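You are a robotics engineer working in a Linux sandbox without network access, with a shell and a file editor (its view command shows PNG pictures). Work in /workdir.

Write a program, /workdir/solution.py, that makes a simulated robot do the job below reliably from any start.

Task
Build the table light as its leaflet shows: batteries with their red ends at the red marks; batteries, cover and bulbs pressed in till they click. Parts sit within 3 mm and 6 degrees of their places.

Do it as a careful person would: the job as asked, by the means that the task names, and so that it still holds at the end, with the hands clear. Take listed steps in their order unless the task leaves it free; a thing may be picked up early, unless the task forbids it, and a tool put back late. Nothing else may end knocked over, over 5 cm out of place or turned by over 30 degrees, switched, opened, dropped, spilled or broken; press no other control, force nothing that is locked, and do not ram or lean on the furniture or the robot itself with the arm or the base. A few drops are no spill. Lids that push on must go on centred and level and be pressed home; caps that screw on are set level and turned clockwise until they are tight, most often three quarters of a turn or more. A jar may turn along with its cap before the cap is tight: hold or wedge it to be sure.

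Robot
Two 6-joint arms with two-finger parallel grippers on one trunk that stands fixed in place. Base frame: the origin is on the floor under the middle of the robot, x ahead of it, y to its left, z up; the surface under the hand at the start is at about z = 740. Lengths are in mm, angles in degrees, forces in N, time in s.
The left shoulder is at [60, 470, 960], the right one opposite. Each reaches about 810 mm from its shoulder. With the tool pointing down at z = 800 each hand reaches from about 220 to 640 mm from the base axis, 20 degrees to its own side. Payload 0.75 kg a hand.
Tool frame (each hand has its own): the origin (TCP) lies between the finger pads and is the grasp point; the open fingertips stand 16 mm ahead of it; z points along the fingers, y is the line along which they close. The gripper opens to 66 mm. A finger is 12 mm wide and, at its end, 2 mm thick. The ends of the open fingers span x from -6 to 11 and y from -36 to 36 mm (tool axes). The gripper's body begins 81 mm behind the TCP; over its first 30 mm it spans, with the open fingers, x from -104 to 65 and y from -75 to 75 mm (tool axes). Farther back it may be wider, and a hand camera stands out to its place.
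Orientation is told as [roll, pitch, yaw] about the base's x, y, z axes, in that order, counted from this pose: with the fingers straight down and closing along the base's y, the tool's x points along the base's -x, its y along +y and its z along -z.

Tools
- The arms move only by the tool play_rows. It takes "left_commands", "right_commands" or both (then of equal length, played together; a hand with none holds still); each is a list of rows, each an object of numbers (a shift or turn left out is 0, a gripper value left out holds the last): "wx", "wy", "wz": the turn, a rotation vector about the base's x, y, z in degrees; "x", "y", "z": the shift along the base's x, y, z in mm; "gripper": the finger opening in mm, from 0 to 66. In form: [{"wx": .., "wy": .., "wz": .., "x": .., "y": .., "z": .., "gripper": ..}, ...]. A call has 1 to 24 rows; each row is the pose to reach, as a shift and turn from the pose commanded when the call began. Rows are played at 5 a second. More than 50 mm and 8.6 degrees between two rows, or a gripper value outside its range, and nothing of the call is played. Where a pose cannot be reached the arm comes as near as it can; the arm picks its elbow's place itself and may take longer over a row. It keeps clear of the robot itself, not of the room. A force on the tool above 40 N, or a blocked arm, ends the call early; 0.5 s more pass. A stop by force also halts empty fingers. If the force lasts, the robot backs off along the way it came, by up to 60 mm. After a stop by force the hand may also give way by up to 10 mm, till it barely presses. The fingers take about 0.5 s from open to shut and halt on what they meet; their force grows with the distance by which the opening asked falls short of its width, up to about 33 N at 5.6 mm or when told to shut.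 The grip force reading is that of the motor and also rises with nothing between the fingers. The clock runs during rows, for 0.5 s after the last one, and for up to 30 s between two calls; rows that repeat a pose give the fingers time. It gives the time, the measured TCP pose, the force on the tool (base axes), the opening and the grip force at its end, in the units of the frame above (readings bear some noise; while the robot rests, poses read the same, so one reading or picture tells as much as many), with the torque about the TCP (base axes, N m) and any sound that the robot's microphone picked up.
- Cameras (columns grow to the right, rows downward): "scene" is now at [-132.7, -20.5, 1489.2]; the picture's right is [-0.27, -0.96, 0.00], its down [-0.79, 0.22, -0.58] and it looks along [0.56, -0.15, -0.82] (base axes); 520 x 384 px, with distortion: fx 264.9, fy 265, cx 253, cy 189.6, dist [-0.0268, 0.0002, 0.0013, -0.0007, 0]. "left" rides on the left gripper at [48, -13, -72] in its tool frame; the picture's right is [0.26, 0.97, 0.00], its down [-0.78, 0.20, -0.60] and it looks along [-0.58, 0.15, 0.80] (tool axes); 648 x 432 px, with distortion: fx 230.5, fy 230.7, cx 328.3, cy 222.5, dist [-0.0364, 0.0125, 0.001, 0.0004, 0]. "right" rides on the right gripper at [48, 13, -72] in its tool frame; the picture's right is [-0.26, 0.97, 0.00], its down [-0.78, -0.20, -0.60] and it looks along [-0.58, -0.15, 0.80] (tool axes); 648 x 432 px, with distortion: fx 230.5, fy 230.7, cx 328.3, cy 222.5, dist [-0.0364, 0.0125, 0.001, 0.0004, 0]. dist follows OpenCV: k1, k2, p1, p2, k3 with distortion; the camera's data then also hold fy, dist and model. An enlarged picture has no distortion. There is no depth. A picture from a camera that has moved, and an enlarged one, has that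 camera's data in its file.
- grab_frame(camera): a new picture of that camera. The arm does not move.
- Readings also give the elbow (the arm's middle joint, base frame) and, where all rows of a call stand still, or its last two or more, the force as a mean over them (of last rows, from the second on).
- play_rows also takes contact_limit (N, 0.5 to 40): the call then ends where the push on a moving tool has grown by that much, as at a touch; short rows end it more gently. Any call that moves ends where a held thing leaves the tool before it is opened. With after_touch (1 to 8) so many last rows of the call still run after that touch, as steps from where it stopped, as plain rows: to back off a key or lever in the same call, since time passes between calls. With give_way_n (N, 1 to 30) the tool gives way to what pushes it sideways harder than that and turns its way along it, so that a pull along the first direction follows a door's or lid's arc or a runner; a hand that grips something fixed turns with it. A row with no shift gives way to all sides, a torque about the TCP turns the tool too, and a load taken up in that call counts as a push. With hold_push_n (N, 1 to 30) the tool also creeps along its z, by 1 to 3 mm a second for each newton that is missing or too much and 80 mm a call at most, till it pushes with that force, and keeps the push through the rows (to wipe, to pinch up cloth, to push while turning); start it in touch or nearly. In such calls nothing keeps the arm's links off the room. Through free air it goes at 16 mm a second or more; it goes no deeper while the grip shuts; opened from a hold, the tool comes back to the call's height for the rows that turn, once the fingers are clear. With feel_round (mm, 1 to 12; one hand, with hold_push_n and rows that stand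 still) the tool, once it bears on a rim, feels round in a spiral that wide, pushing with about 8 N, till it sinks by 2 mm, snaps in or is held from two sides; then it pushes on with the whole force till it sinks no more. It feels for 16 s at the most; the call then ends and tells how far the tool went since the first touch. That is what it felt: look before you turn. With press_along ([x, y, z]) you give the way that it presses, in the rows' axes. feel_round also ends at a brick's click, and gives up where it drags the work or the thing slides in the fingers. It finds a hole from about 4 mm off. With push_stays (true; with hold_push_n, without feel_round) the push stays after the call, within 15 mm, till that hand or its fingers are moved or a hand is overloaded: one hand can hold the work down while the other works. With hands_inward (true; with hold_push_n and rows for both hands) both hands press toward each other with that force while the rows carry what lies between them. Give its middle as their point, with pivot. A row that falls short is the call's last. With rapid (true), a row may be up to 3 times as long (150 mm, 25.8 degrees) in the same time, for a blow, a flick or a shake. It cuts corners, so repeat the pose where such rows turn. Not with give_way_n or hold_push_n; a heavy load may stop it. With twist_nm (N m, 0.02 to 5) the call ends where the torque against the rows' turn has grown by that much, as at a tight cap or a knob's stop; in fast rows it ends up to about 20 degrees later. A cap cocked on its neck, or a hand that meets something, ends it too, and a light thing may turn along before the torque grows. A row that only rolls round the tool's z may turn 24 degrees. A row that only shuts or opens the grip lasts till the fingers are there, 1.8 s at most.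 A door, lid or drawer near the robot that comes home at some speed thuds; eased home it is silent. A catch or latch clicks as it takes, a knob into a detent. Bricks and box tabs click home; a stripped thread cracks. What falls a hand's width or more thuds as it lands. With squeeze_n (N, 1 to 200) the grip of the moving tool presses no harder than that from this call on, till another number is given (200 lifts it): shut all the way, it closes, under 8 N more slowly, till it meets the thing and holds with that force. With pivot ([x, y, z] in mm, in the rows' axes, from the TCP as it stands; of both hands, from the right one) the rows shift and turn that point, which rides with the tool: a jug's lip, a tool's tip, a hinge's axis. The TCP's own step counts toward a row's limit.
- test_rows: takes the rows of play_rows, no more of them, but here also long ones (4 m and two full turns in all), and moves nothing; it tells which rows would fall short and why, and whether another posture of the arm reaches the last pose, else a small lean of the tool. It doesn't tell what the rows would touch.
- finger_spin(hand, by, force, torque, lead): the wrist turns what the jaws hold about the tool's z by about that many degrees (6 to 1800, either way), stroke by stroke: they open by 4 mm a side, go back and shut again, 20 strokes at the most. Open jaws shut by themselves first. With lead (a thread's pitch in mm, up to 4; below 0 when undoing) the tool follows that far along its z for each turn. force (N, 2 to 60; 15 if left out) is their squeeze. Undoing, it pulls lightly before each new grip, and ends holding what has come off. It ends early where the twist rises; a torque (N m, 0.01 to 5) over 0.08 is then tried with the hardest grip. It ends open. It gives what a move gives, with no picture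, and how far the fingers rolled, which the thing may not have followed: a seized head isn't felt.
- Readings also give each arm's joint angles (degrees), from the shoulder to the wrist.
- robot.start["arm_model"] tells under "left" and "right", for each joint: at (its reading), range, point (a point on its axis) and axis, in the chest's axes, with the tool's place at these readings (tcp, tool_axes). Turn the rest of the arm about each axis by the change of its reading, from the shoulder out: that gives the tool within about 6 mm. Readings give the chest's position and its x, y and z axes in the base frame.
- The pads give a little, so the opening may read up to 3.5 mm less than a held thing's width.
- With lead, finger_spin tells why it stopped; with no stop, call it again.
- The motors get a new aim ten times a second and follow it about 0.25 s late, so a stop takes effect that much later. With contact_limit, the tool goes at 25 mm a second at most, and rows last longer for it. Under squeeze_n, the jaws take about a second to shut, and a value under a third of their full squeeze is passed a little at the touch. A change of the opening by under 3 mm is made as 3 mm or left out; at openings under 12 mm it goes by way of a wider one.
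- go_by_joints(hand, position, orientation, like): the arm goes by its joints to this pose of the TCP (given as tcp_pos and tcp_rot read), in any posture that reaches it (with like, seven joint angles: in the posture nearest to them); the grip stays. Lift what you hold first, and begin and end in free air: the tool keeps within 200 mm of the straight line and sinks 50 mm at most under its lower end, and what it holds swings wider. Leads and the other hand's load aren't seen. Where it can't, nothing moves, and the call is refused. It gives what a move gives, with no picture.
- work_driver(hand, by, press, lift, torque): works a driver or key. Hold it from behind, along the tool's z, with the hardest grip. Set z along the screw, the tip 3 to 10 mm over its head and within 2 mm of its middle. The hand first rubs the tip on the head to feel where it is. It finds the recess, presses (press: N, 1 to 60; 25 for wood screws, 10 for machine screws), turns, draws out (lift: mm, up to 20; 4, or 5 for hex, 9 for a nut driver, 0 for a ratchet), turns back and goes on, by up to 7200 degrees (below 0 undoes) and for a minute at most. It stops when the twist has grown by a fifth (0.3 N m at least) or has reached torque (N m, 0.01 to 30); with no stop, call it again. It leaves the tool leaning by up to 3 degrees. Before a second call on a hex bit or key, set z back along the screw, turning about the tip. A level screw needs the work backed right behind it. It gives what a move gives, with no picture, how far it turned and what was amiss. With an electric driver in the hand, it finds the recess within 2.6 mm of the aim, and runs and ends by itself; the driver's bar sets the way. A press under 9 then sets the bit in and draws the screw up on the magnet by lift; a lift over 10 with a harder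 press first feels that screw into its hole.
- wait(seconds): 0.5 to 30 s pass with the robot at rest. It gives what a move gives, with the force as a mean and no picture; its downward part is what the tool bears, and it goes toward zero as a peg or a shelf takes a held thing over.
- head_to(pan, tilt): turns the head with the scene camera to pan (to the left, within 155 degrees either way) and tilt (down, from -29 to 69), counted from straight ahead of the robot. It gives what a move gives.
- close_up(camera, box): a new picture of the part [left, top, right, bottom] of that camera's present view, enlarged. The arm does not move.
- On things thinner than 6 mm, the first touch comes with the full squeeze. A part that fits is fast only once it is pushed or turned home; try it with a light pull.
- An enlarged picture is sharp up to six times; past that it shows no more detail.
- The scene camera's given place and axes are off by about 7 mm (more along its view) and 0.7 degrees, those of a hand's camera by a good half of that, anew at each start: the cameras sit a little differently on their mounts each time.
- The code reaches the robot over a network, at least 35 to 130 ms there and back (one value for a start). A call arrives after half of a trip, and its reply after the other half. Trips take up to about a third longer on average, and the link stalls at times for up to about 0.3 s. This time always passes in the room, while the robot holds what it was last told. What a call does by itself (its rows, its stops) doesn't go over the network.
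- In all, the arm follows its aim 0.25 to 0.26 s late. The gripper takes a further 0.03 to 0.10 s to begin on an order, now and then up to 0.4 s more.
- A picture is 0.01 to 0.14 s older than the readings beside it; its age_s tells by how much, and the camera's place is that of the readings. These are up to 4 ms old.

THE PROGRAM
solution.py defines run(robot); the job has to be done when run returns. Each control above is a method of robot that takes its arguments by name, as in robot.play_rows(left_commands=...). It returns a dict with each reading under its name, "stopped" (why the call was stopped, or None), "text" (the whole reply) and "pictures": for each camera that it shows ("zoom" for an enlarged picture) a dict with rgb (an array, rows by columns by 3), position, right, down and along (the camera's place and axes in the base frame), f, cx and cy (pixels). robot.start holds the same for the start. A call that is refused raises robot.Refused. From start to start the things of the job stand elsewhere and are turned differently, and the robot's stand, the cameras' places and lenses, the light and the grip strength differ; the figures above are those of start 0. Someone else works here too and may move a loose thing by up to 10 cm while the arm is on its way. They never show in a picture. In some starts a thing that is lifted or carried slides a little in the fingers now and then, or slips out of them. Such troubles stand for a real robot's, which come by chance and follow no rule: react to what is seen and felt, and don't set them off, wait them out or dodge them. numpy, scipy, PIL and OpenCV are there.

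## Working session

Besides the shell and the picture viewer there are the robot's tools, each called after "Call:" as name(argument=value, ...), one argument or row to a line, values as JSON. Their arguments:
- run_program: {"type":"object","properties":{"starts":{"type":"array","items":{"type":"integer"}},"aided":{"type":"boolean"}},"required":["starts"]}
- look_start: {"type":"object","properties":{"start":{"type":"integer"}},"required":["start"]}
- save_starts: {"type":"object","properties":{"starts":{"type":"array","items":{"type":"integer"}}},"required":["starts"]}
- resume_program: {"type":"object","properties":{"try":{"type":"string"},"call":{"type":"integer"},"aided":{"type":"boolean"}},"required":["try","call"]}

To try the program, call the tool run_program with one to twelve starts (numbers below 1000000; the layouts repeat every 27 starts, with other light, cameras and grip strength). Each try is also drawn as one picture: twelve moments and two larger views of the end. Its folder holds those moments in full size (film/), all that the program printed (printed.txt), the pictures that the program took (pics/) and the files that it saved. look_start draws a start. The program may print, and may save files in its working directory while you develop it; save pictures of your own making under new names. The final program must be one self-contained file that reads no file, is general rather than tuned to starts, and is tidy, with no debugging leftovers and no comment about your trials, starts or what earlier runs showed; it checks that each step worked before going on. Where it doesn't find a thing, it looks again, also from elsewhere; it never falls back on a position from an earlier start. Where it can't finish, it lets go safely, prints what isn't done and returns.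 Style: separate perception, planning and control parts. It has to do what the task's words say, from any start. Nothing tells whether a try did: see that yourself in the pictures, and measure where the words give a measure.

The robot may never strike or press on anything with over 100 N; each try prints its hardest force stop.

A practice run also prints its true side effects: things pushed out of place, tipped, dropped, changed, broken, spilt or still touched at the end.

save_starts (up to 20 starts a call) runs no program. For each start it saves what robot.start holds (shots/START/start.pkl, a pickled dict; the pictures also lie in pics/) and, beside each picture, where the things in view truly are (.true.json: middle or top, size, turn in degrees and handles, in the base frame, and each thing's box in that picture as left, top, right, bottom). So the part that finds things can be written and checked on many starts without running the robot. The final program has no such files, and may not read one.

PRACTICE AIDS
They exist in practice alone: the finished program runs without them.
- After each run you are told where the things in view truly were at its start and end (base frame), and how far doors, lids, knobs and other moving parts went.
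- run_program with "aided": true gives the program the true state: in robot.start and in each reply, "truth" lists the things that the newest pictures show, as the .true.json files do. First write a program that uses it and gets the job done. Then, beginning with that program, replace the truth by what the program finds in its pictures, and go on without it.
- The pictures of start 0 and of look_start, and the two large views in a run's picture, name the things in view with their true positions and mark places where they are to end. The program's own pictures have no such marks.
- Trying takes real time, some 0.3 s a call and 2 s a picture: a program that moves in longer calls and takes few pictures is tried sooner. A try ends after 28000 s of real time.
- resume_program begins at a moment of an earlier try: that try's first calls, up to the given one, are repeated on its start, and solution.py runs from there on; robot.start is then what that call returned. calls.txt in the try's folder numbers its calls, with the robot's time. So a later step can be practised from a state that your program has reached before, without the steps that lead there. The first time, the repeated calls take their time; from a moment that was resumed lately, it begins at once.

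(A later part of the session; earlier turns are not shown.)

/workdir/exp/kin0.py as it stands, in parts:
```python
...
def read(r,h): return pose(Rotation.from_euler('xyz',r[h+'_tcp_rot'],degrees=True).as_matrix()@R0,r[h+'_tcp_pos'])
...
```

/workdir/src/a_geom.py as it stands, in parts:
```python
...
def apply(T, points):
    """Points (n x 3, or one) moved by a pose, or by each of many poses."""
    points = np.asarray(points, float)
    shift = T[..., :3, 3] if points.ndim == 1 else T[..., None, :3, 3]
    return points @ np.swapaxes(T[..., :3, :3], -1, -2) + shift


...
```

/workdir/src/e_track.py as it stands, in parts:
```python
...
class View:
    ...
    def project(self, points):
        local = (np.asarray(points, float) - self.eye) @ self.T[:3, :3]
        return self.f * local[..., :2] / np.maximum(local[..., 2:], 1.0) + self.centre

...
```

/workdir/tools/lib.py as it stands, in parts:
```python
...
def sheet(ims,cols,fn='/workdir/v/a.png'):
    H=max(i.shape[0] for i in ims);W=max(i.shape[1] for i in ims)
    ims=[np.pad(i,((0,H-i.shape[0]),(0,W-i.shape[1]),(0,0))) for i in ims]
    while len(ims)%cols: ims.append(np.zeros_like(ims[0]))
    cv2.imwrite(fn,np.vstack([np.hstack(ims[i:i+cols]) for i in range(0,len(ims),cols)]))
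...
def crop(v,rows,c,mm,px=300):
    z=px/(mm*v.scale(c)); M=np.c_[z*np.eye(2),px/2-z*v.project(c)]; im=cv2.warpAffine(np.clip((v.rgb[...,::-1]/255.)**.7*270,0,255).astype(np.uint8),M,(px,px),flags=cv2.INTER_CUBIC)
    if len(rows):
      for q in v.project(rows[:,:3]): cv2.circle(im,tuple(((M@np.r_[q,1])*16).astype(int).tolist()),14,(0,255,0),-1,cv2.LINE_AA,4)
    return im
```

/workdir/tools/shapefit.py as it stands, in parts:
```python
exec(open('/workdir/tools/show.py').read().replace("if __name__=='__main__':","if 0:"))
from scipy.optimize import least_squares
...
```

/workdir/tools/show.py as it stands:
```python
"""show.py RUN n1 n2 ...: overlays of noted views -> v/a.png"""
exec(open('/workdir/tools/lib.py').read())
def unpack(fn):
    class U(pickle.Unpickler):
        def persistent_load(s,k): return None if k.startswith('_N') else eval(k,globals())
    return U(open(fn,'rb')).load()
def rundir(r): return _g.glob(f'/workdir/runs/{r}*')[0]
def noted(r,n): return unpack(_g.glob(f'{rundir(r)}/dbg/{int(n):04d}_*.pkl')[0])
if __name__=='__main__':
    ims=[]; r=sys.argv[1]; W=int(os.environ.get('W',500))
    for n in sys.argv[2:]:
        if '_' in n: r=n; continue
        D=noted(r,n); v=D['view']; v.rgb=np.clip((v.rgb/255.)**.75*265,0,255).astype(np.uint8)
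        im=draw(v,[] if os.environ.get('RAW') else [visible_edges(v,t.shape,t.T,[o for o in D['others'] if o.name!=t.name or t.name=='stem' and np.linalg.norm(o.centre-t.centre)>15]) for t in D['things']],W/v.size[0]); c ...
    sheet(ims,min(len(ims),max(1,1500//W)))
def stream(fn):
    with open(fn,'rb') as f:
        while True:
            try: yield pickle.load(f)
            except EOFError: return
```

```bash
cd /workdir; cut -c1-190 runs/025_start8/log.txt | head -130
```

```text
1 c444 0s MOVE part=bulb at=[309 169 747] arm=left cost=1.63 to=[459 24 804] seat=True
4 c446 593s loose share=0.92 n=124 like=0.86
5 c446 593s inspect d=[-0.6 0.6 0.0 0.1 -0.1 -0.9] over=0.74 grip=[0.0 -55 0.0] w=15.00 open=21.00 cost=1.68
11 c452 600s close k=4 off=[-0.0 0.4 -0.1]
12 c453 602s grip miss=[-0.1 0.6 -0.2 -0.8 -0.4 0.5] width=13.60 f=[3.4 -2.5 -0.1] ff=32.80
14 c455 604s held share=0.96 n=71 d=[0.2 -0.0 -0.5 0.1 0.7 -0.1] w=13.60
17 c458 610s held share=1.00 n=72 d=[-0.0 -0.1 0.3 -0.2 -0.9 0.2] w=13.60
18 c458 610s guide share=0.82 n=94 d=[1.2 -1.5 0.3 1.2 1.1 0.0]
20 c460 611s held share=0.99 n=72 d=[-0.2 -0.1 -0.1 0.7 1.5 -0.4] w=13.60
21 c460 611s guide share=0.65 n=86 d=[1.7 -1.6 0.4 0.9 1.4 0.0]
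22 c461 613s heard what=snap
28 c465 617s close k=5 off=[0.2 -4.8 28.2]
29 c465 617s lined miss=[0.2 -4.8 38.2 -2.5 -2.4 -0.4] f=[-2.4 1.2 28] q=[31.3 45.2 74.8 71.7 58.7 -112.3]
31 c467 620s STOP why=stopped in row 1 (left hand): the held thing left the tool; the commanded pose is now the measured one text=time: 619.5
left_tcp_pos: [466.9, 40.3, 833.4]
left_tcp_rot: [1.4, -58.7, -103.0]
left_ft_force: [-2.3, -1.0, -0.3]
left_wrist_torque: [-0.01, -0.07, 0.03]
left_width: 0.0
left_finger_force: 25.9
left_joint angles: [30.8, 49.5, 0.0, 75.5, 71.9, 57.9, -115.2]
left_elbow: [289.0, 333.0, 1108.9]
right_tcp_pos: [201.7, -637.8, 1086.3]
right_tcp_rot: [0.1, -0.7, -50.4]
right_ft_force: [-0.2, -1.0, 0.1]
right_wrist_torque: [0.01, 0.01, 0.01]
right_width: 66.0
right_finger_force: 0.1
right_joint angles: [-49.9, -26.6, 0.0, 110.6, 0.1, 95.3, 0.5]
right_elbow: [8.1, -407.9, 1254.8]
left joints allow a turn about the tool's z of: [60.0, -290.0]
chest position: [0.0, 0.1, 960.0]
chest axes: [[1.0, 0.0, 0.0], [0.0, 1.0, 0.0], [0.0, 0.0, 1.0]]
head pan, tilt: [0.0, 52.0]
stopped in row 1 (left hand): the held thing left the tool; the commanded pose is now the measured one
32 c467 620s TROUBLE why=the left arm stopped: stopped in row 1 (left hand): the held thing left the tool; the commanded pose is now the measured one
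35 c471 625s tour hand=left q=[47 20.0 88 1.0 51 -145] ok=[False, False]
36 c471 625s search missing={'bulb': 1} doubtful=[]
37 c482 630s base share=0.66 place=[357.1 20.8 -163.2]
40 c484 636s tour hand=left q=[47 -0.0 91 -18.0 91 -99] ok=[True, False]
43 c486 638s tour hand=left q=[33 -11.0 118 -20.0 51 -150] ok=[True, False]
46 c488 640s tour hand=left q=[52 -32 127 -10.0 77 -140] ok=[True, False]
49 c490 642s tour hand=left q=[34 -15.0 113 -8.0 70 -157] ok=[True, False]
52 c493 650s tour hand=right q=[54 11.0 74 -18.0 96 -94] ok=[True, False]
55 c495 652s tour hand=right q=[33 14.0 77 -6.0 75 -159] ok=[True, False]
58 c497 654s tour hand=right q=[42 -5.0 99 2.0 84 -152] ok=[True, False]
61 c499 656s tour hand=right q=[45 -7.0 102 -11.0 71 -146] ok=[True, False]
62 c499 656s search missing={} doubtful=[('bulb', array([298., 413., 748.]), np.float64(0.59))]
65 c502 665s tour hand=left q=[-24 -13.0 133 24 72 -10.0] ok=[True, False]
66 c502 665s search missing={'bulb': 1} doubtful=[]
69 c504 670s tour hand=left q=[-15.0 15.0 97 25 59 45] ok=[False, False]
72 c506 672s tour hand=left q=[8.0 13.0 100 19.0 51 69] ok=[True, False]
73 c506 672s search missing={'bulb': 1} doubtful=[]
76 c508 676s tour hand=left q=[40 10.0 104 26 71 102] ok=[True, False]
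79 c510 678s tour hand=left q=[28 22 86 10.0 52 119] ok=[False, False]
80 c510 678s search missing={'bulb': 1} doubtful=[]
81 c510 678s MOVE part=bulb at=[404 429 755] arm=left cost=1.21 to=[461 23 804] seat=True
84 c512 687s loose share=0.94 n=122 like=0.97
85 c512 687s inspect d=[-1.0 0.1 -0.0 0.3 0.3 0.4] over=0.68 grip=[0.0 -55 0.0] w=15.00 open=27.00 cost=1.24
91 c518 694s close k=4 off=[0.6 -0.1 1.2]
92 c519 695s grip miss=[0.6 -0.1 1.1 -0.3 0.6 0.0] width=13.50 f=[-1.2 0.5 3.3] ff=33.70
94 c521 697s held share=1.00 n=69 d=[1.9 0.9 -3.1 -2.3 0.5 -1.2] w=13.50
97 c524 706s held share=0.96 n=69 d=[0.0 0.1 0.2 0.1 -1.0 -0.1] w=13.50
98 c524 706s guide share=0.88 n=144 d=[-3.1 -3.5 0.8 2.1 -1.9 0.0]
100 c526 708s held share=1.00 n=69 d=[-0.0 0.0 0.0 0.0 0.2 -0.0] w=13.50
101 c526 708s guide share=0.88 n=153 d=[-1.2 -1.2 0.9 2.4 -2.3 -0.0]
111 c535 717s close k=8 off=[-3.9 -2.5 -0.1]
112 c535 717s lined miss=[-3.9 -2.5 9.9 0.2 0.5 -2.3] f=[-3.1 1.5 2.1] q=[32.8 47.7 71.8 63.4 58.9 -108.1]
114 c537 720s enter N=3.00 miss=[-1.5 1.0 1.2 0.6 0.4 -2.6] f=[-3.2 2.8 0.7] click=0
115 c538 720s down miss=[-13.9 -9.5 0.2 0.3 0.3 -4.4] f=[-5.6 3.8 1.6] click=0
116 c539 722s press N=5.00 miss=[-13.7 -10.3 0.1 -0.1 0.3 -4.5] f=[0.1 0.2 6.0] click=0 w=13.50
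117 c540 723s press N=11.00 miss=[-14.6 -10.7 -0.4 -0.1 0.5 -4.7] f=[-0.5 0.9 12.9] click=0 w=13.50
118 c541 725s press N=17.00 miss=[-15.1 -11.0 -0.6 -0.1 0.6 -4.8] f=[-4.4 3.0 19.4] click=0 w=13.50
119 c542 726s press N=23.00 miss=[-15.7 -10.7 -0.5 0.1 0.6 -5.1] f=[-5.5 3.2 25.6] click=0 w=13.50
120 c543 727s press N=28.00 miss=[-15.8 -10.0 -1.9 0.4 0.3 -5.4] f=[-4.5 1.4 28] click=0 w=13.50
122 c545 728s held share=1.00 n=56 d=[-1.6 0.1 -1.1 -1.2 -1.8 0.6] w=13.60
123 c545 728s guide share=0.38 n=149 d=[-3.1 -4.8 5.3 0.7 -1.1 0.0]
124 c545 728s TROUBLE why=stem: not found where it was
125 c556 734s base share=0.34 place=[355.8 14.5 -163.9]
126 c566 736s base share=0.59 place=[355.4 8.0 -168]
129 c568 742s held share=1.00 n=64 d=[0.1 -0.0 -0.1 -0.0 0.3 0.1] w=13.60
130 c568 742s guide share=0.83 n=147 d=[-1.6 -5.9 0.8 4.6 -0.5 0.0]
132 c570 743s held share=1.00 n=65 d=[-0.0 -0.0 0.0 0.1 -0.4 0.0] w=13.60
133 c570 743s guide share=0.84 n=147 d=[-1.4 -3.4 0.8 3.5 -2.5 -0.0]
141 c578 752s close k=7 off=[-0.5 -3.9 6.8]
142 c578 752s lined miss=[-0.5 -3.9 16.8 -0.1 0.0 -2.7] f=[-6.6 4.1 1.7] q=[36.9 46 72.5 61.5 49.1 -97.7]
144 c580 754s enter N=3.00 miss=[-4.6 0.5 1.5 -0.2 -0.3 -2.9] f=[1.1 -0.1 1.2] click=0
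145 c581 755s down miss=[-6.0 -0.9 1.8 -0.7 -0.4 -3.0] f=[7.0 0.4 2.4] click=0
146 c582 757s press N=5.00 miss=[-6.2 -0.7 1.7 -0.8 -0.5 -2.9] f=[3.4 1.6 7.7] click=0 w=13.60
147 c583 758s press N=11.00 miss=[-6.3 -0.6 1.6 -0.8 -0.6 -2.8] f=[5.9 1.4 13.4] click=0 w=13.60
148 c584 759s press N=17.00 miss=[-6.6 -0.4 1.4 -0.7 -0.5 -2.8] f=[1.4 3.7 20.1] click=0 w=13.60
149 c585 761s press N=23.00 miss=[-5.9 1.0 1.3 -0.6 -0.6 -3.0] f=[-1.1 4.6 25.5] click=0 w=13.60
150 c586 762s press N=28.00 miss=[-4.6 3.0 -0.6 -0.3 -0.5 -2.8] f=[2.0 4.5 29] click=0 w=13.80
152 c588 763s held share=0.91 n=64 d=[-1.0 0.0 -0.8 1.5 -6.5 -0.7] w=13.60
153 c588 763s guide share=0.58 n=125 d=[-11.0 -5.7 2.9 0.5 0.4 -0.0]
154 c588 763s seated off=[1.5 3.8 -0.6 -3.9 -1.4 0.0] high=-0.56 f=[8.2 -1.6 -2.5] clicked=False
156 c591 766s guide share=0.30 n=98 d=[2.3 -4.6 2.1 0.7 -0.4 -0.0]
157 c591 766s TROUBLE why=stem: not found where it was
158 c602 771s base share=0.70 place=[346.7 -2.6 -173.7]
161 c604 776s tour hand=left q=[46 -0.0 91 -18.0 91 -99] ok=[True, False]
164 c606 778s tour hand=left q=[33 -11.0 118 -20.0 50 -149] ok=[True, False]
167 c608 780s tour hand=left q=[55 -31 126 -10.0 77 -160] ok=[True, False]
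170 c610 782s tour hand=left q=[34 -16.0 113 -8.0 69 -157] ok=[True, False]
173 c613 790s tour hand=right q=[54 11.0 74 -18.0 96 -93] ok=[True, False]
176 c615 793s tour hand=right q=[33 14.0 77 -6.0 75 -160] ok=[True, False]
179 c617 795s tour hand=right q=[42 -5.0 100 2.0 84 -152] ok=[True, False]
182 c619 796s tour hand=right q=[45 -7.0 102 -11.0 71 -146] ok=[True, False]
183 c619 796s search missing={} doubtful=[('bulb', array([297., 411., 747.]), np.float64(0.65))]
186 c622 806s tour hand=left q=[-23 -15.0 134 24 72 -10.0] ok=[True, False]
187 c622 806s search missing={} doubtful=[('bulb', array([376., 352., 749.]), np.float64(0.35))]
190 c624 811s tour hand=left q=[-8.0 -3.0 121 27 67 -20.0] ok=[True, False]
191 c624 811s search missing={} doubtful=[('bulb', array([372., 264., 746.]), np.float64(0.47))]
194 c626 816s tour hand=left q=[8.0 -2.0 122 29 60 -7.0] ok=[True, False]
195 c626 816s search missing={} doubtful=[('bulb', array([379., 274., 745.]), np.float64(0.39))]
196 c626 816s MOVE part=bulb at=[404 316 755] arm=left cost=2.83 to=[449 -19.0 804] seat=True
199 c628 826s loose share=0.96 n=120 like=0.87
200 c628 826s inspect d=[-0.9 -0.2 -0.0 1.0 0.4 0.4] over=0.73 grip=[0.0 -62 0.0] w=15.00 open=27.00 cost=1.74
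211 c639 838s close k=8 off=[2.6 0.7 2.9]
212 c639 838s grip miss=[2.4 0.8 2.8 -1.0 -1.1 0.4] width=25.60 f=[-0.6 5.7 21.6] ff=0.10
213 c641 841s TROUBLE why=the fingers met something on the way down
214 c641 841s MOVE part=bulb at=[538 341 756] arm=left cost=1.33 to=[449 -19.0 804] seat=True
217 c643 850s loose share=0.94 n=124 like=0.78
218 c643 850s inspect d=[-0.3 -0.7 -0.5 2.0 -1.1 0.6] over=0.86 grip=[0.0 -62 0.0] w=15.00 open=21.00 cost=1.77
229 c654 862s close k=8 off=[2.1 -0.3 0.9]
230 c655 863s grip miss=[1.7 -0.4 -0.2 0.1 -1.4 -0.5] width=13.50 f=[1.7 -0.4 10.3] ff=33.30
232 c657 865s held share=1.00 n=73 d=[1.6 -0.7 -2.3 2.2 0.3 -0.2] w=13.50
235 c659 870s held share=0.92 n=73 d=[0.1 -0.1 -0.3 -0.1 -1.1 0.2] w=13.50
236 c659 870s guide share=0.60 n=136 d=[-1.2 -5.8 1.3 -0.4 0.6 0.0]
238 c661 871s held share=0.97 n=73 d=[0.1 -0.2 -0.3 -0.2 -0.1 0.3] w=13.50
239 c661 871s guide share=0.95 n=148 d=[-1.0 -2.4 1.0 4.0 -1.0 -0.0]
```

View /workdir/runs/025_start8/film.png

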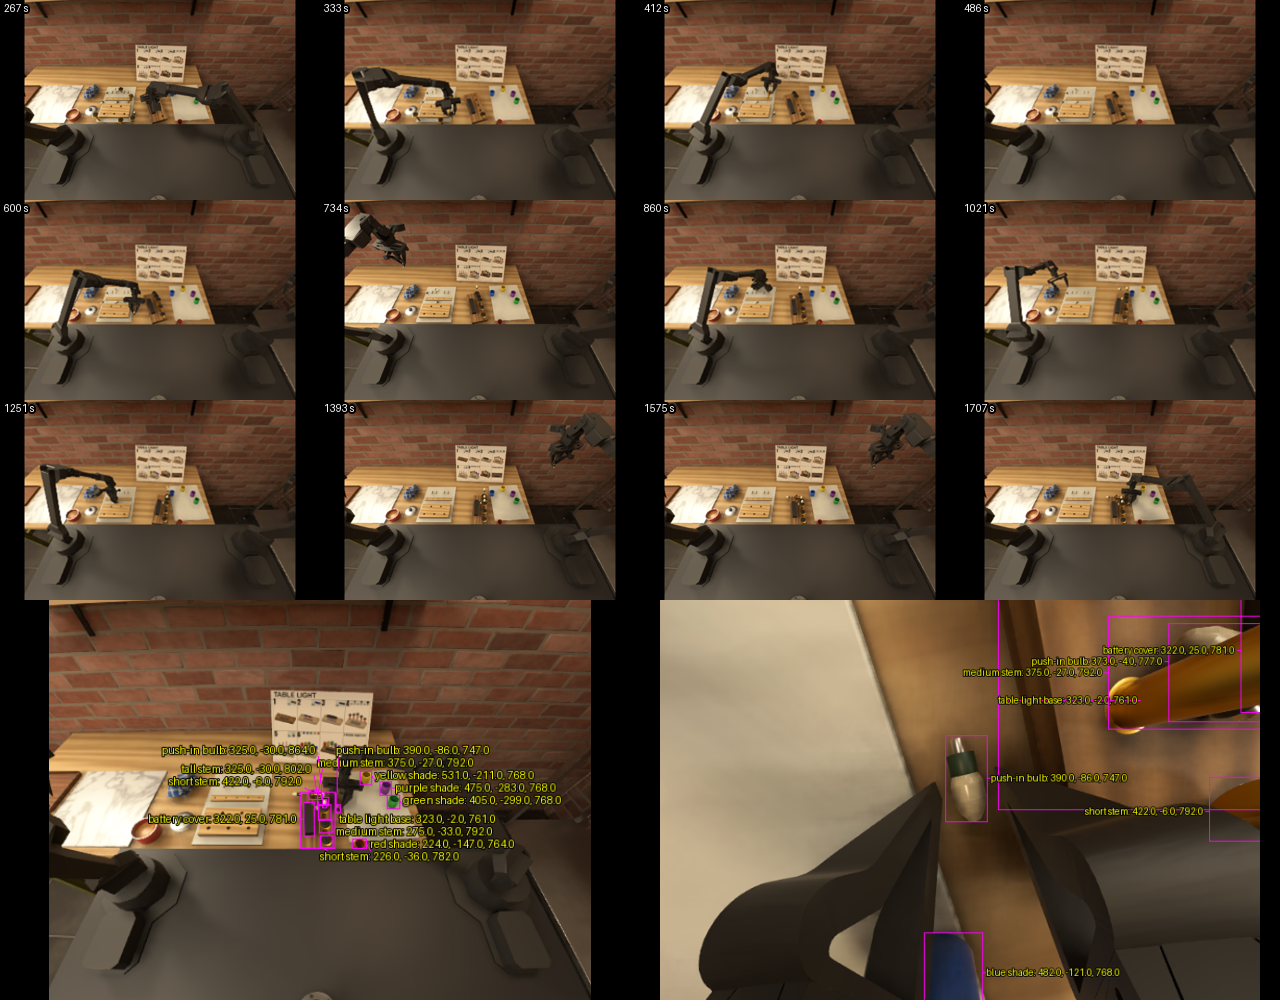

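```bash
cd /workdir && W=750 python3 tools/show.py 025 18 21 98 101 123 236
```

```text
(no output)
```

View /workdir/v/a.png

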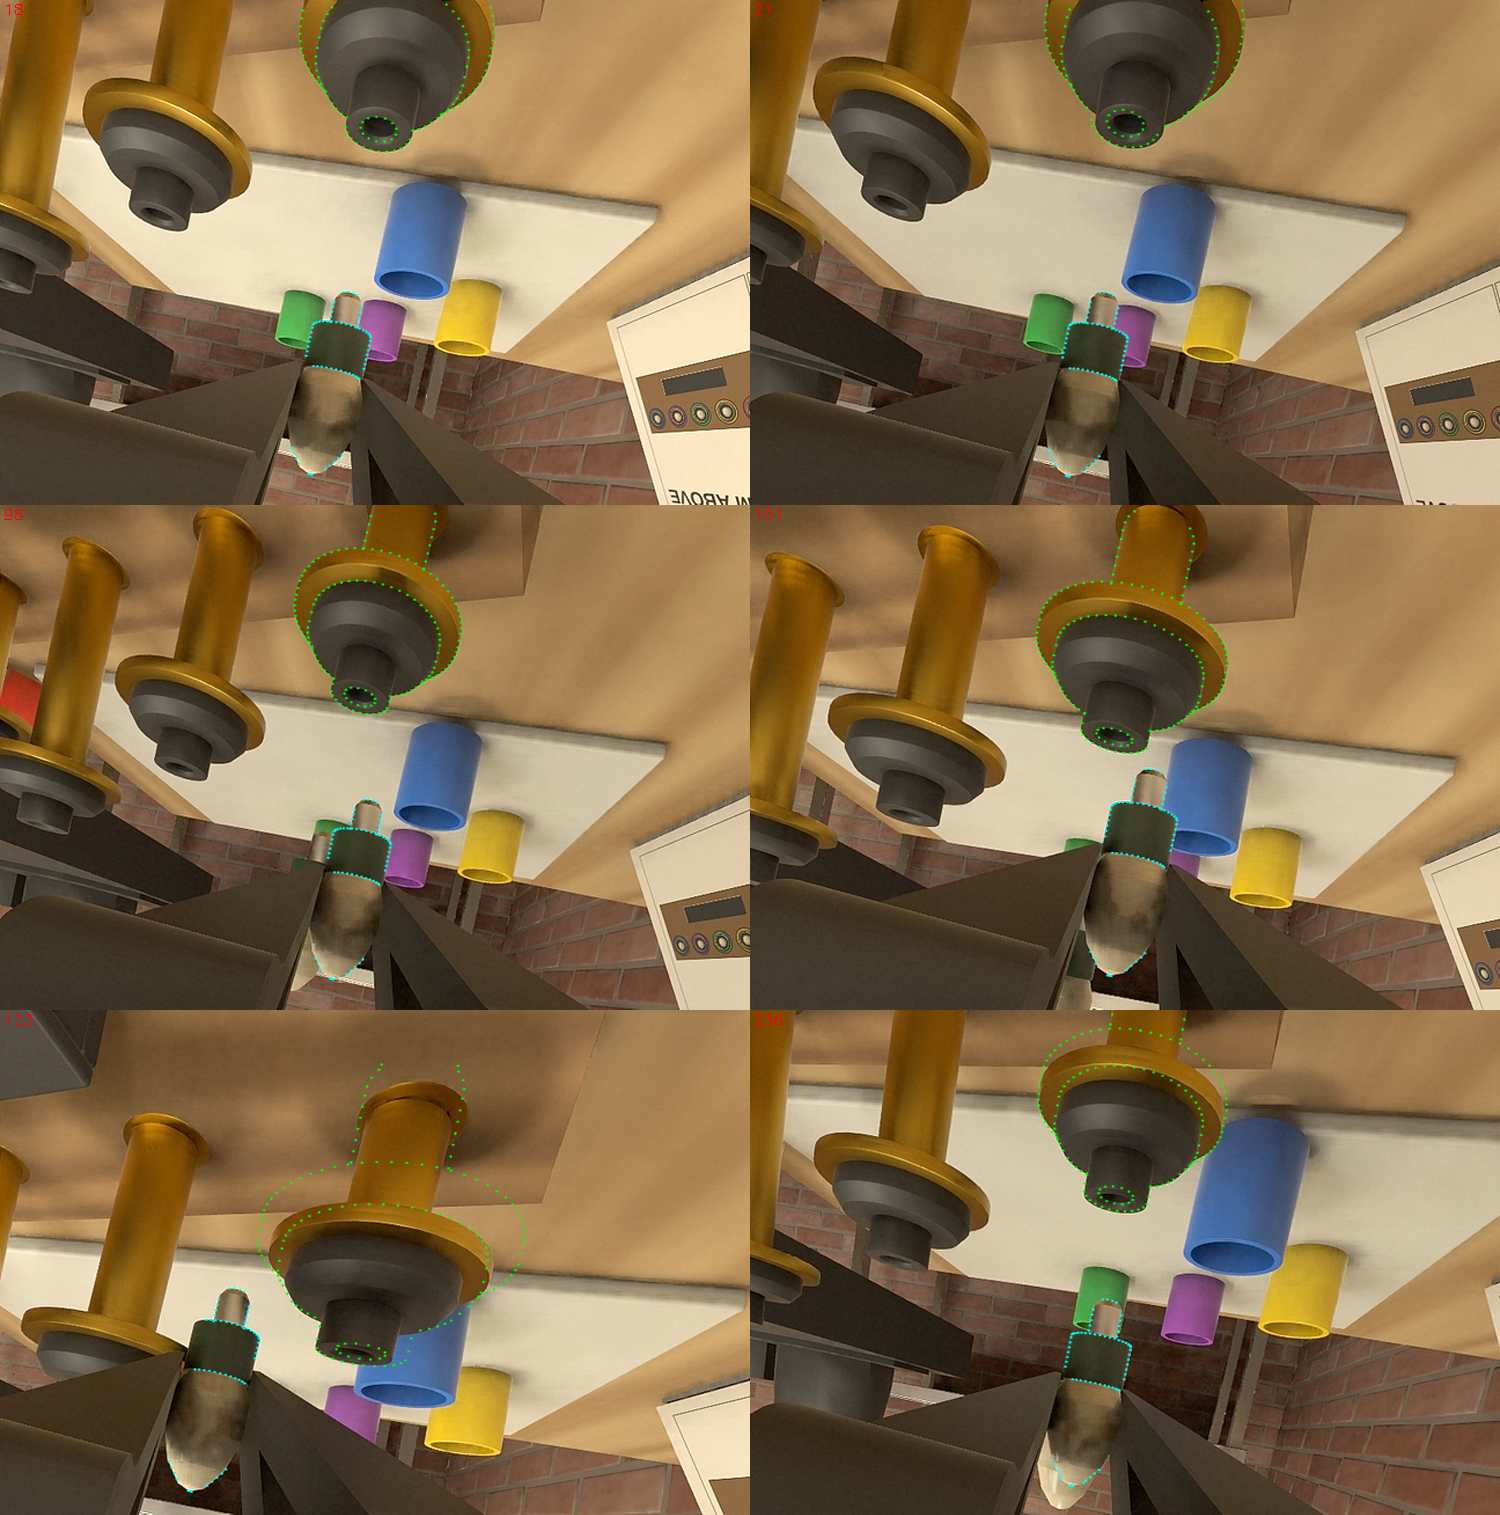

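```bash
cd /workdir && cat > /tmp/a.py <<'E'
exec(open('/workdir/tools/show.py').read().replace("__name__=='__main__'","False"))
ims=[]
for n in (37,126,158):
    D=noted('025',n); v=D['view']; ims.append(crop(v,[],np.array([400,0,810.]),330,750))
D=noted('025',35); ims.append(cv2.resize(D['view'].rgb[...,::-1],(750,500)))
sheet(ims,2)
E
python3 /tmp/a.py; grep -E "MOVE|heard|TROUBLE|seated|lined|press|enter|down" runs/025_start8/log.txt | cut -c1-150 | sed -n '28,100p'
```

```text
250 c671 882s lined miss=[-0.6 -1.0 11.3 -0.4 -0.9 -1.7] f=[-2.7 1.6 1.3] q=[36 53.8 62.3 67.9 60.8 -108]
252 c673 885s enter N=3.00 miss=[-0.8 -0.1 2.4 -0.2 -0.6 -2.0] f=[-2.2 1.5 0.9] click=0
253 c674 886s down miss=[-3.6 -3.1 3.9 -0.5 -0.8 -2.6] f=[-3.9 4.4 0.9] click=0
254 c675 887s press N=5.00 miss=[-3.9 -3.7 1.4 -0.4 -0.9 -2.7] f=[-4.8 5.9 5.0] click=0 w=13.50
255 c676 888s press N=11.00 miss=[-3.9 -3.6 1.3 -0.5 -0.8 -2.7] f=[-1.9 5.2 12.3] click=0 w=13.50
256 c677 890s press N=17.00 miss=[-3.6 -3.9 1.2 -0.5 -0.7 -2.9] f=[-6.2 8.8 19.6] click=0 w=13.50
257 c678 891s press N=23.00 miss=[-3.6 -3.8 1.1 -0.5 -0.6 -2.8] f=[-0.8 5.4 25.5] click=0 w=13.50
258 c679 892s press N=28.00 miss=[-3.4 -3.0 0.8 -0.4 -0.7 -2.9] f=[-0.7 5.1 29.7] click=0 w=13.50
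262 c681 894s TROUBLE why=stem: not found where it was
276 c700 911s lined miss=[0.1 0.1 9.6 -0.1 0.2 0.2] f=[0.9 1.3 0.1] q=[38.4 50.2 72.1 79.4 48.8 -111.6]
278 c702 913s enter N=3.00 miss=[1.1 -2.1 8.9 -0.9 -0.1 0.0] f=[-4.6 7.2 6.7] click=0
279 c703 914s enter N=7.00 miss=[1.4 -2.0 8.8 -1.0 -0.1 0.0] f=[-0.1 5.2 9.5] click=0
280 c704 918s enter N=5.00 miss=[1.8 -1.6 8.5 -1.0 0.0 0.3] f=[0.6 3.7 8.6] click=0
284 c706 920s seated off=[3.3 2.5 8.6 -1.3 2.2 -0.0] high=8.63 f=[7.4 -1.9 0.0] clicked=False
291 c710 923s TROUBLE why=stem: not found where it was
304 c729 939s lined miss=[0.2 0.0 10.0 0.2 0.2 -0.5] f=[-4.8 4.4 1.9] q=[40.7 52.7 63.7 68.2 49 -99.4]
306 c731 941s enter N=3.00 miss=[-0.6 1.4 0.5 0.5 0.2 -0.9] f=[-3.4 2.6 1.7] click=0
307 c732 942s down miss=[-1.2 0.5 1.6 0.2 0.1 -1.1] f=[-1.2 0.5 0.5] click=0
308 c733 944s press N=5.00 miss=[-1.9 0.3 0.7 0.1 0.1 -1.3] f=[-1.6 3.2 7.5] click=0 w=13.60
309 c734 945s press N=11.00 miss=[-1.4 0.5 0.5 0.2 0.2 -1.3] f=[-2.3 4.0 13.8] click=0 w=13.60
310 c735 946s press N=17.00 miss=[-1.1 0.3 0.7 0.2 0.3 -1.4] f=[-5.5 7.3 21.5] click=0 w=13.60
311 c736 948s press N=23.00 miss=[-0.3 1.2 -0.9 0.4 0.2 -1.3] f=[-2.9 5.3 24.8] click=0 w=13.60
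312 c737 949s press N=28.00 miss=[-0.2 2.4 -2.9 0.7 0.0 -1.5] f=[-3.6 5.4 28.5] click=0 w=13.60
316 c739 950s seated off=[-2.1 4.0 -1.0 0.8 0.6 -0.0] high=-1.02 f=[-2.3 2.3 0.2] clicked=False
320 c742 953s TROUBLE why=bulb: it did not stay where it was put
363 c780 1011s MOVE part=bulb at=[506 419 755] arm=left cost=1.01 to=[395 -65 824] seat=True
394 c805 1048s lined miss=[-0.3 0.2 10.2 -0.4 -0.2 -0.3] f=[-3.0 3.0 -0.5] q=[42.5 50.4 63.1 63.1 59.6 -100.9]
396 c807 1051s enter N=3.00 miss=[1.8 0.2 3.2 -0.0 -0.4 -0.0] f=[-4.0 3.9 1.8] click=0
397 c808 1052s down miss=[4.1 -0.6 2.2 -0.1 -0.7 0.4] f=[1.6 0.1 1.9] click=0
398 c809 1053s press N=5.00 miss=[1.0 -0.3 1.1 -0.1 -0.2 0.0] f=[-1.4 1.4 7.1] click=0 w=13.60
399 c810 1055s press N=11.00 miss=[1.0 -0.7 1.0 -0.2 -0.1 0.2] f=[-0.8 1.0 15.1] click=0 w=13.60
400 c811 1056s press N=17.00 miss=[1.3 -0.8 0.9 -0.2 -0.2 0.1] f=[-5.3 5.9 20.8] click=0 w=13.60
401 c812 1057s press N=23.00 miss=[1.7 -1.1 0.5 -0.2 -0.3 0.1] f=[-1.8 1.8 26.5] click=0 w=13.70
402 c813 1059s press N=28.00 miss=[1.3 0.3 -2.7 0.2 -0.2 0.0] f=[-6.5 5.7 30.6] click=0 w=13.70
406 c815 1060s seated off=[1.2 3.7 0.6 3.5 -1.0 -0.0] high=0.56 f=[0.0 0.4 1.5] clicked=False
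412 c818 1063s MOVE part=bulb at=[547 -25 747] arm=right cost=6.11 to=[343 -281 754] seat=False
440 c847 1106s MOVE part=bulb at=[329 -268 755] arm=right cost=1.17 to=[443 -72 804] seat=True
470 c870 1139s lined miss=[-2.2 0.7 8.1 -0.4 0.1 2.8] f=[-6.1 -2.8 2.7] q=[25.5 50.6 78.2 76.1 74.5 -132.6]
472 c872 1141s enter N=3.00 miss=[-2.6 0.2 0.9 -0.6 0.5 3.0] f=[-2.1 0.2 2.5] click=0
473 c873 1142s down miss=[-3.0 0.7 0.3 -0.3 0.0 3.4] f=[2.8 0.8 5.4] click=0
474 c874 1143s press N=5.00 miss=[-3.6 1.1 -0.1 -0.2 0.1 3.8] f=[0.8 -0.1 10.7] click=0 w=13.60
475 c875 1145s press N=11.00 miss=[-4.6 2.4 -0.5 -0.2 0.3 4.0] f=[0.4 -0.4 18.1] click=0 w=13.60
476 c876 1146s press N=17.00 miss=[-4.8 2.8 -0.6 -0.2 0.3 4.0] f=[5.4 2.1 23.3] click=0 w=13.60
477 c877 1148s press N=23.00 miss=[-5.2 3.3 -0.9 -0.2 0.2 4.1] f=[3.3 2.3 27] click=0 w=13.60
478 c878 1149s press N=28.00 miss=[-5.6 3.1 -4.1 -0.5 0.3 4.0] f=[4.4 4.8 29.6] click=0 w=13.70
482 c880 1150s seated off=[2.1 10.4 0.9 3.3 -2.1 0.2] high=0.91 f=[8.2 3.6 3.8] clicked=False
483 c881 1152s TROUBLE why=the right arm stopped: right hand out of reach, approached as far as the arm can
497 c899 1176s MOVE part=bulb at=[420 -147 755] arm=right cost=3.01 to=[430 -80 804] seat=True
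501 c901 1181s TROUBLE why=bulb: not found where it was
541 c937 1233s MOVE part=bulb at=[404 316 755] arm=left cost=2.89 to=[333 -61 844] seat=True
565 c956 1269s lined miss=[0.3 0.1 8.8 0.7 0.0 -0.2] f=[-4.8 4.4 2.1] q=[42.3 52.3 82.4 107 75.9 -138.2]
567 c958 1272s enter N=3.00 miss=[0.5 0.1 3.3 1.0 -0.2 -0.0] f=[-1.2 0.6 0.9] click=0
568 c959 1272s down miss=[0.6 0.3 0.2 1.0 -0.4 -0.1] f=[-4.7 3.3 2.2] click=0
569 c960 1274s press N=5.00 miss=[0.2 0.5 -0.2 0.9 -0.5 -0.3] f=[-3.4 1.7 6.6] click=0 w=13.50
570 c961 1275s press N=11.00 miss=[0.5 0.1 -0.2 0.5 -0.5 -0.3] f=[-2.4 1.5 11.8] click=0 w=13.50
571 c962 1277s press N=17.00 miss=[0.5 -0.1 -0.1 0.5 -0.5 -0.3] f=[-1.1 1.8 19.1] click=0 w=13.50
572 c963 1278s press N=23.00 miss=[0.7 0.1 -0.2 0.6 -0.6 -0.3] f=[-3.9 3.8 24.8] click=0 w=13.50
573 c964 1279s press N=28.00 miss=[0.6 1.1 -3.7 1.0 -0.7 -0.4] f=[-0.3 0.4 26.8] click=0 w=13.50
577 c966 1280s seated off=[0.7 1.8 -0.9 0.3 -0.4 -0.0] high=-0.89 f=[-0.2 -0.5 0.9] clicked=False
583 c969 1284s MOVE part=bulb at=[562 -92 747] arm=right cost=6.44 to=[285 -224 754] seat=False
615 c1002 1331s MOVE part=bulb at=[300 -237 755] arm=right cost=0.92 to=[430 -77 804] seat=True
633 c1016 1353s TROUBLE why=stem: not found where it was
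652 c1041 1376s lined miss=[0.4 1.0 12.1 0.2 -0.3 0.1] f=[7.6 -0.1 -2.2] q=[29.1 44.9 80.6 68.4 64.1 -119.6]
654 c1043 1379s enter N=3.00 miss=[2.0 3.9 9.5 0.9 -0.7 0.4] f=[-0.5 -4.2 6.6] click=0
655 c1044 1380s enter N=7.00 miss=[1.8 3.9 9.1 0.9 -0.6 0.4] f=[-0.4 -4.0 10.5] click=0
656 c1045 1384s enter N=5.00 miss=[2.7 4.0 8.2 0.6 -0.3 0.6] f=[3.0 -3.2 8.6] click=0
660 c1047 1386s seated off=[6.2 -3.2 8.4 -0.3 1.7 -0.1] high=8.42 f=[-1.4 -3.7 -1.4] clicked=False
664 c1049 1388s TROUBLE why=stem: not found where it was
683 c1073 1410s lined miss=[-0.8 1.0 9.1 0.1 1.1 1.3] f=[-2.2 -2.8 1.8] q=[30.8 47.8 76 68.1 65.5 -116.5]
685 c1075 1412s enter N=3.00 miss=[0.2 3.2 8.4 0.5 1.3 1.0] f=[-2.8 -4.1 7.8] click=0
686 c1076 1413s enter N=7.00 miss=[1.0 3.8 8.1 0.6 1.2 0.8] f=[2.3 -1.9 10.7] click=0
687 c1077 1417s enter N=5.00 miss=[1.8 4.1 8.0 0.7 1.2 0.7] f=[-0.3 -2.0 8.6] click=0
691 c1079 1418s TROUBLE why=stem: not found where it was
```

View /workdir/v/a.png

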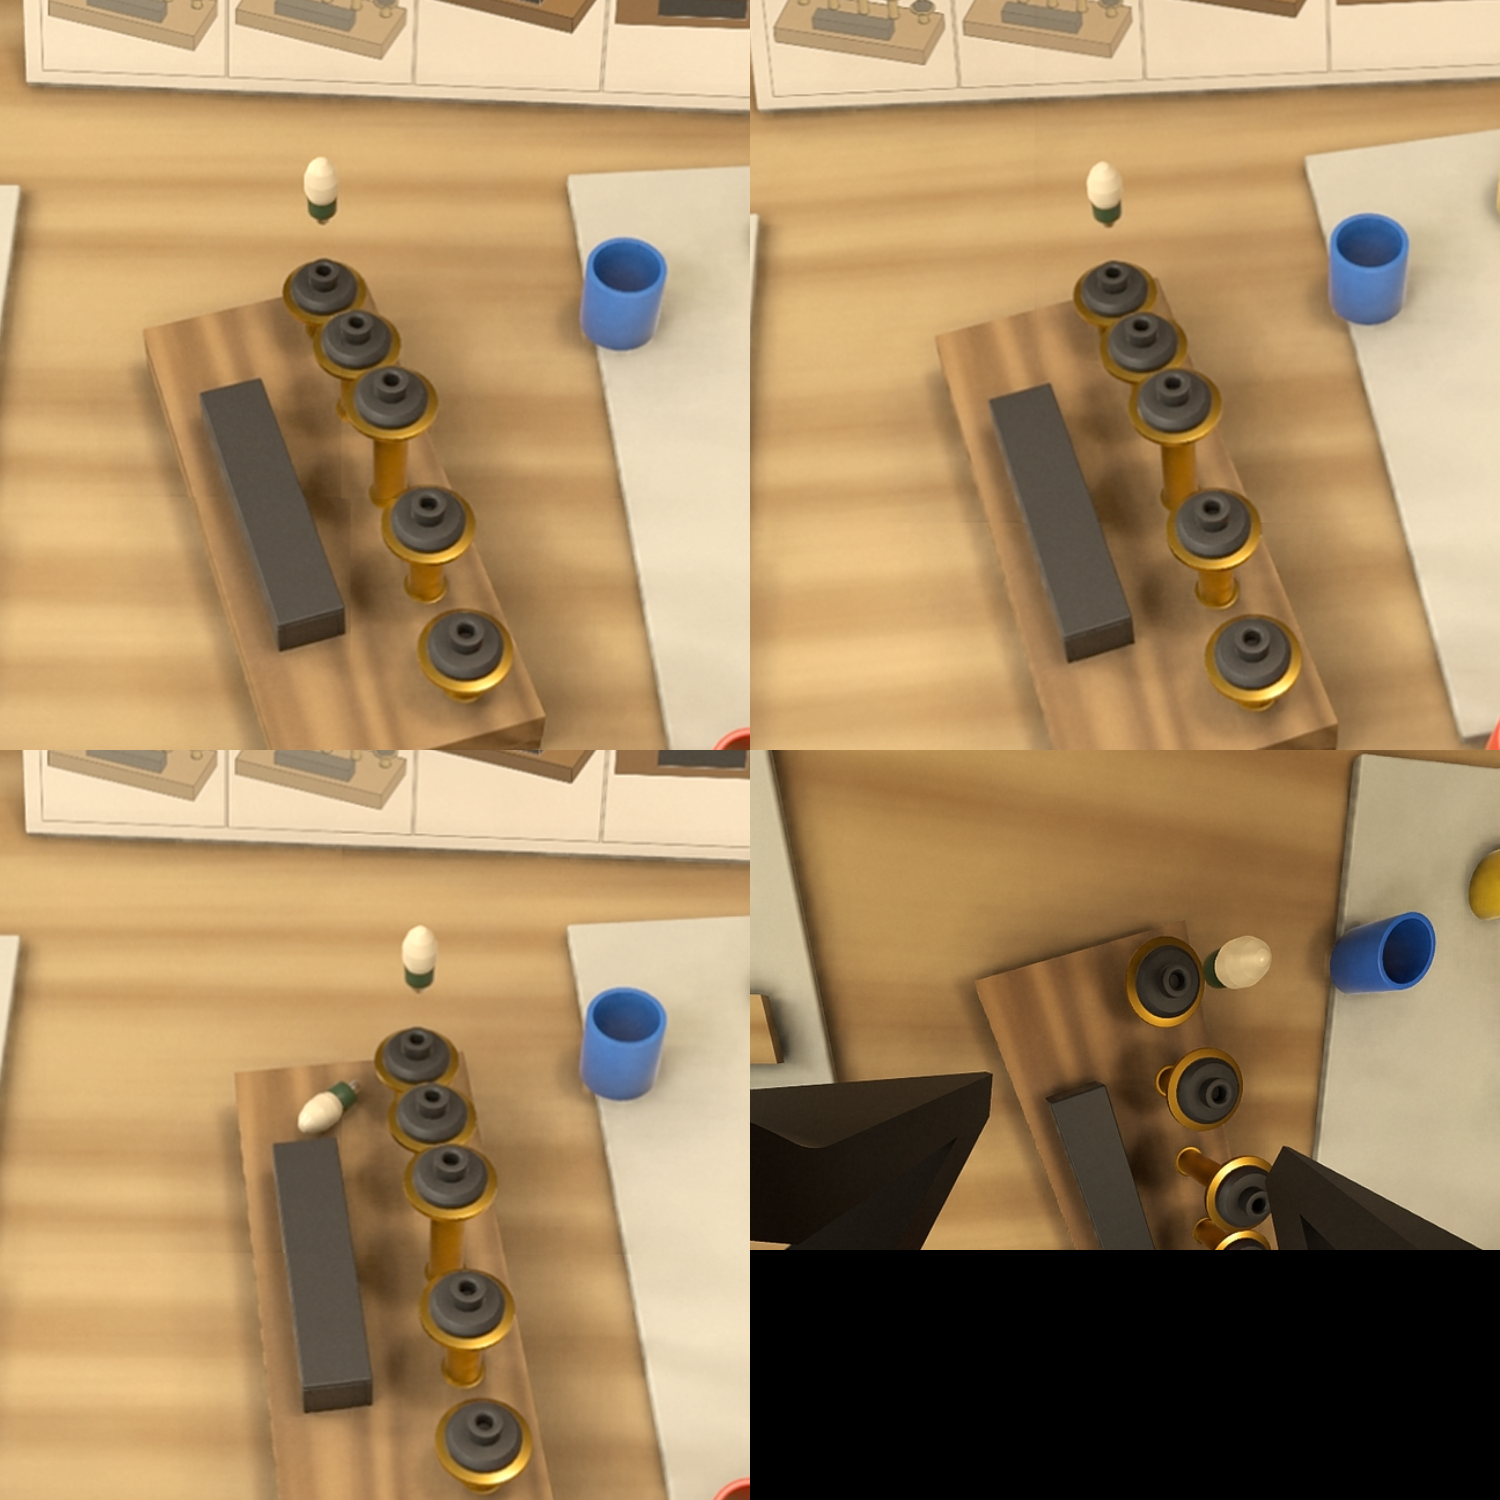

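```bash
cd /workdir && grep -n leaflet runs/019_start8/log.txt | head -3; cat > /tmp/a.py <<'E'
exec(open('/workdir/tools/show.py').read().replace("__name__=='__main__'","False"))
D=unpack(_g.glob(rundir('019')+'/dbg/*_leaflet.pkl')[0]); v=D['view']; L=D['things'][0]
ys,zs=np.meshgrid(np.linspace(210,-210,1680),np.linspace(297,0,1188)); P=apply(L.T,np.c_[np.zeros(ys.size),ys.ravel(),zs.ravel()])
px=v.project(P).reshape(*ys.shape,2).astype(np.float32); im=cv2.remap(v.rgb,px[...,0],px[...,1],cv2.INTER_CUBIC); cv2.imwrite('/workdir/v/a.png',im[...,::-1]); print(v.size,D['d'])
E
python3 /tmp/a.py; sed -n '/^def read_leaflet/,/^def /p' src/i_find.py
```

```text
def read_leaflet(view, leaflet):
    """The shades' colours and the stems' lengths along the base's x, from the leaflet's picture of
    the finished light; None if that does not show."""
    across, up = np.meshgrid(np.arange(0, -105, -0.5), np.arange(10, 135, 0.5))
    points = apply(leaflet.T, np.stack([0 * up, across, up], axis=-1).reshape(-1, 3))
    paper = points[::97]
    painting = Painting(view, paper, np.full(paper.shape, 0.9), [leaflet])
    likely, found = PAINT_TABLE[painting.codes_at(points)].reshape(*up.shape, -1), []
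    for colour in SHADES:
        count, _, sizes, middles = cv2.connectedComponentsWithStats(
            tidy_mask(likely[..., PAINT[colour]] > 0.5, 5, 9))
        if count < 2:
            return None
        found.append((*middles[1 + sizes[1:, cv2.CC_STAT_AREA].argmax()] / 2, colour))
    along, height, colours = zip(*sorted(found))
    if np.abs(np.diff(along) / np.mean(np.diff(along)) - 1).max() > 0.35:
        return None
    ranks = np.argsort(np.argsort(np.array(height) + ROW_SLOPE * np.array(along)))
    return colours, [KIT_STEMS[rank] for rank in ranks]


def find_fingers(view, said_mount):Traceback (most recent call last):
  File "/tmp/a.py", line 2, in <module>
    D=unpack(_g.glob(rundir('019')+'/dbg/*_leaflet.pkl')[0]); v=D['view']; L=D['things'][0]
             ~~~~~~~~~~~~~~~~~~~~~~~~~~~~~~~~~~~~~~~~~~~^^^
IndexError: list index out of range
```

View /workdir/v/a.png

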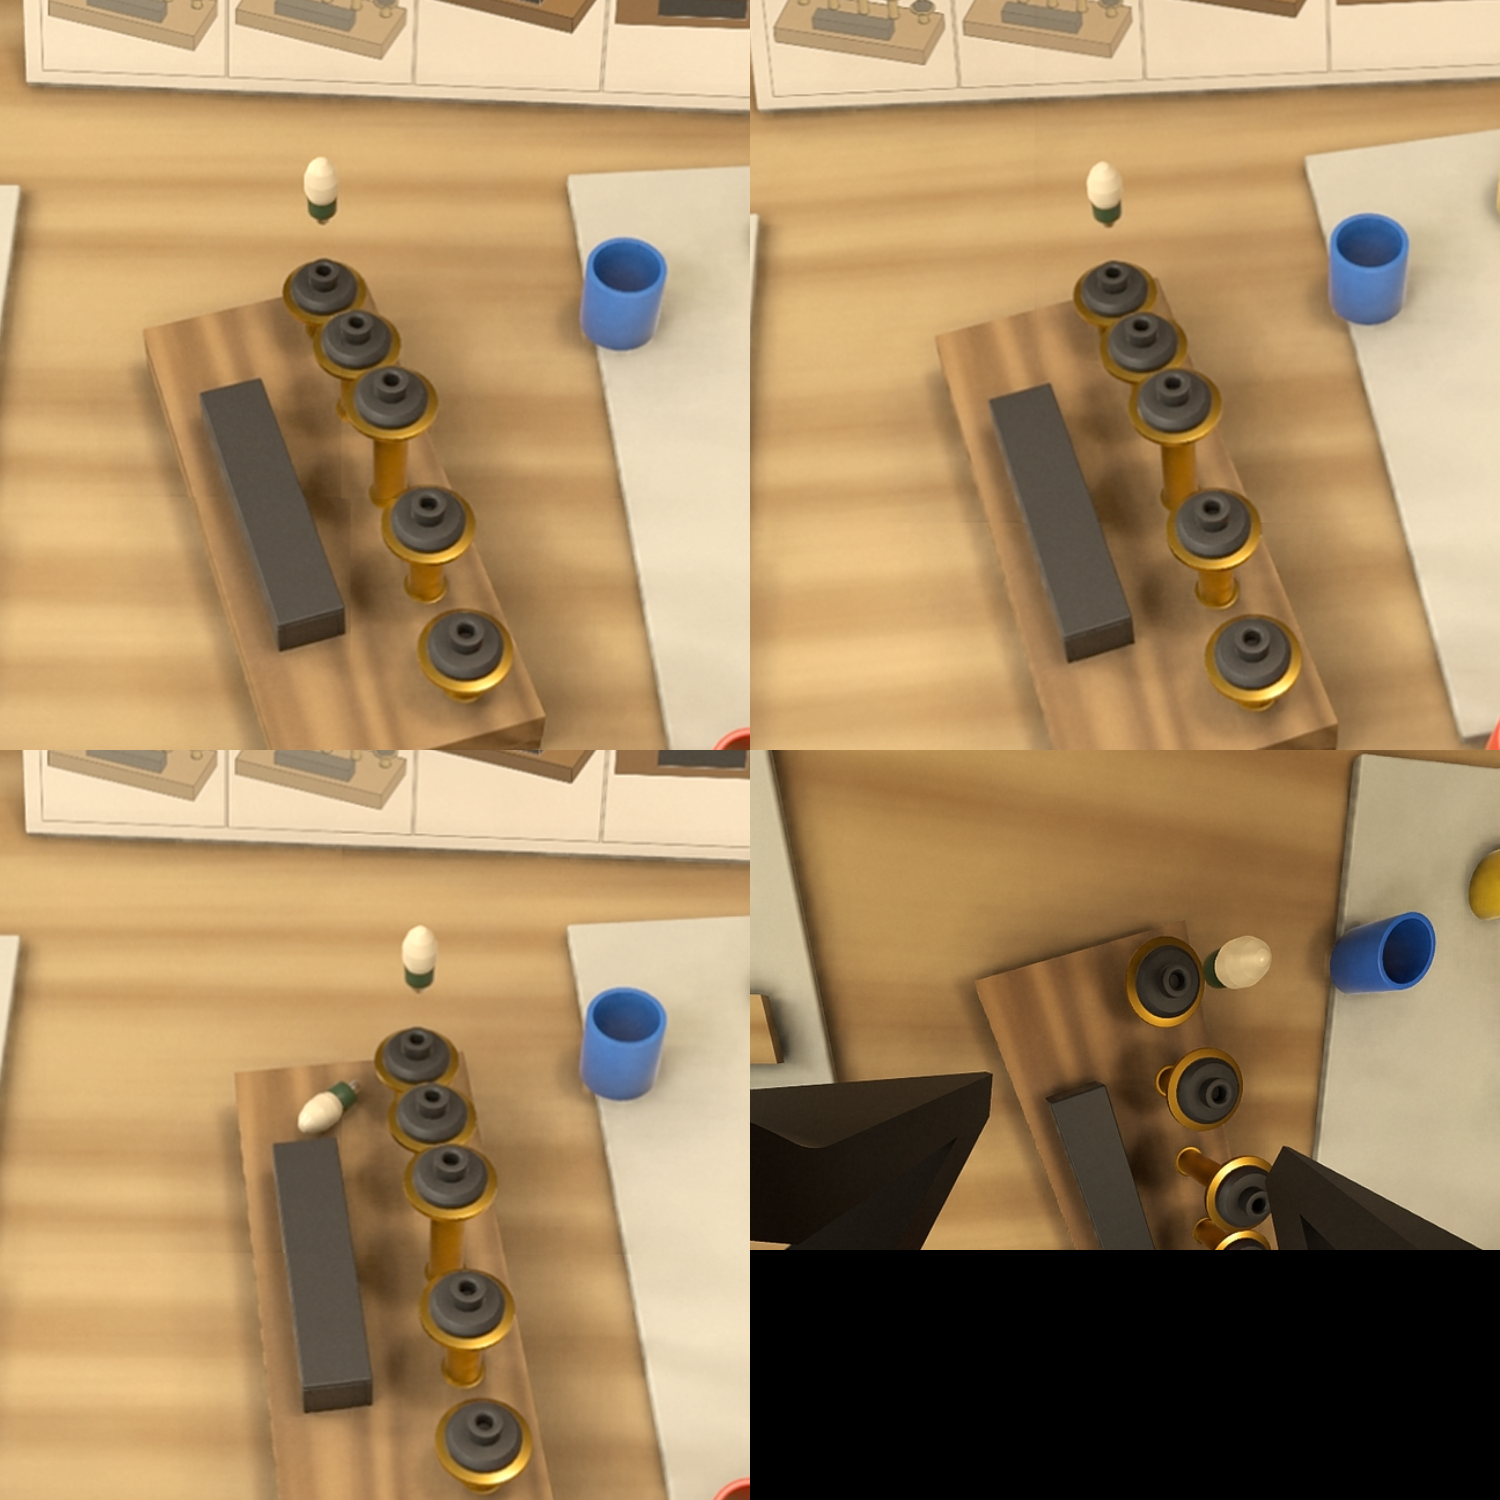

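```bash
cd /workdir && ls runs/*/dbg/*_leaflet.pkl; sed -i "s#rundir('019')+'/dbg/\*_leaflet.pkl'#'/workdir/runs/*start8/dbg/*_leaflet.pkl'#" /tmp/a.py; python3 /tmp/a.py
```

```text
runs/014_start8/dbg/0002_leaflet.pkl
runs/018_start8/dbg/0002_leaflet.pkl
[520 385] {'reading': (('red', 'yellow', 'green', 'purple', 'blue'), [60.0, 80.0, 100.0, 80.0, 60.0])}
```

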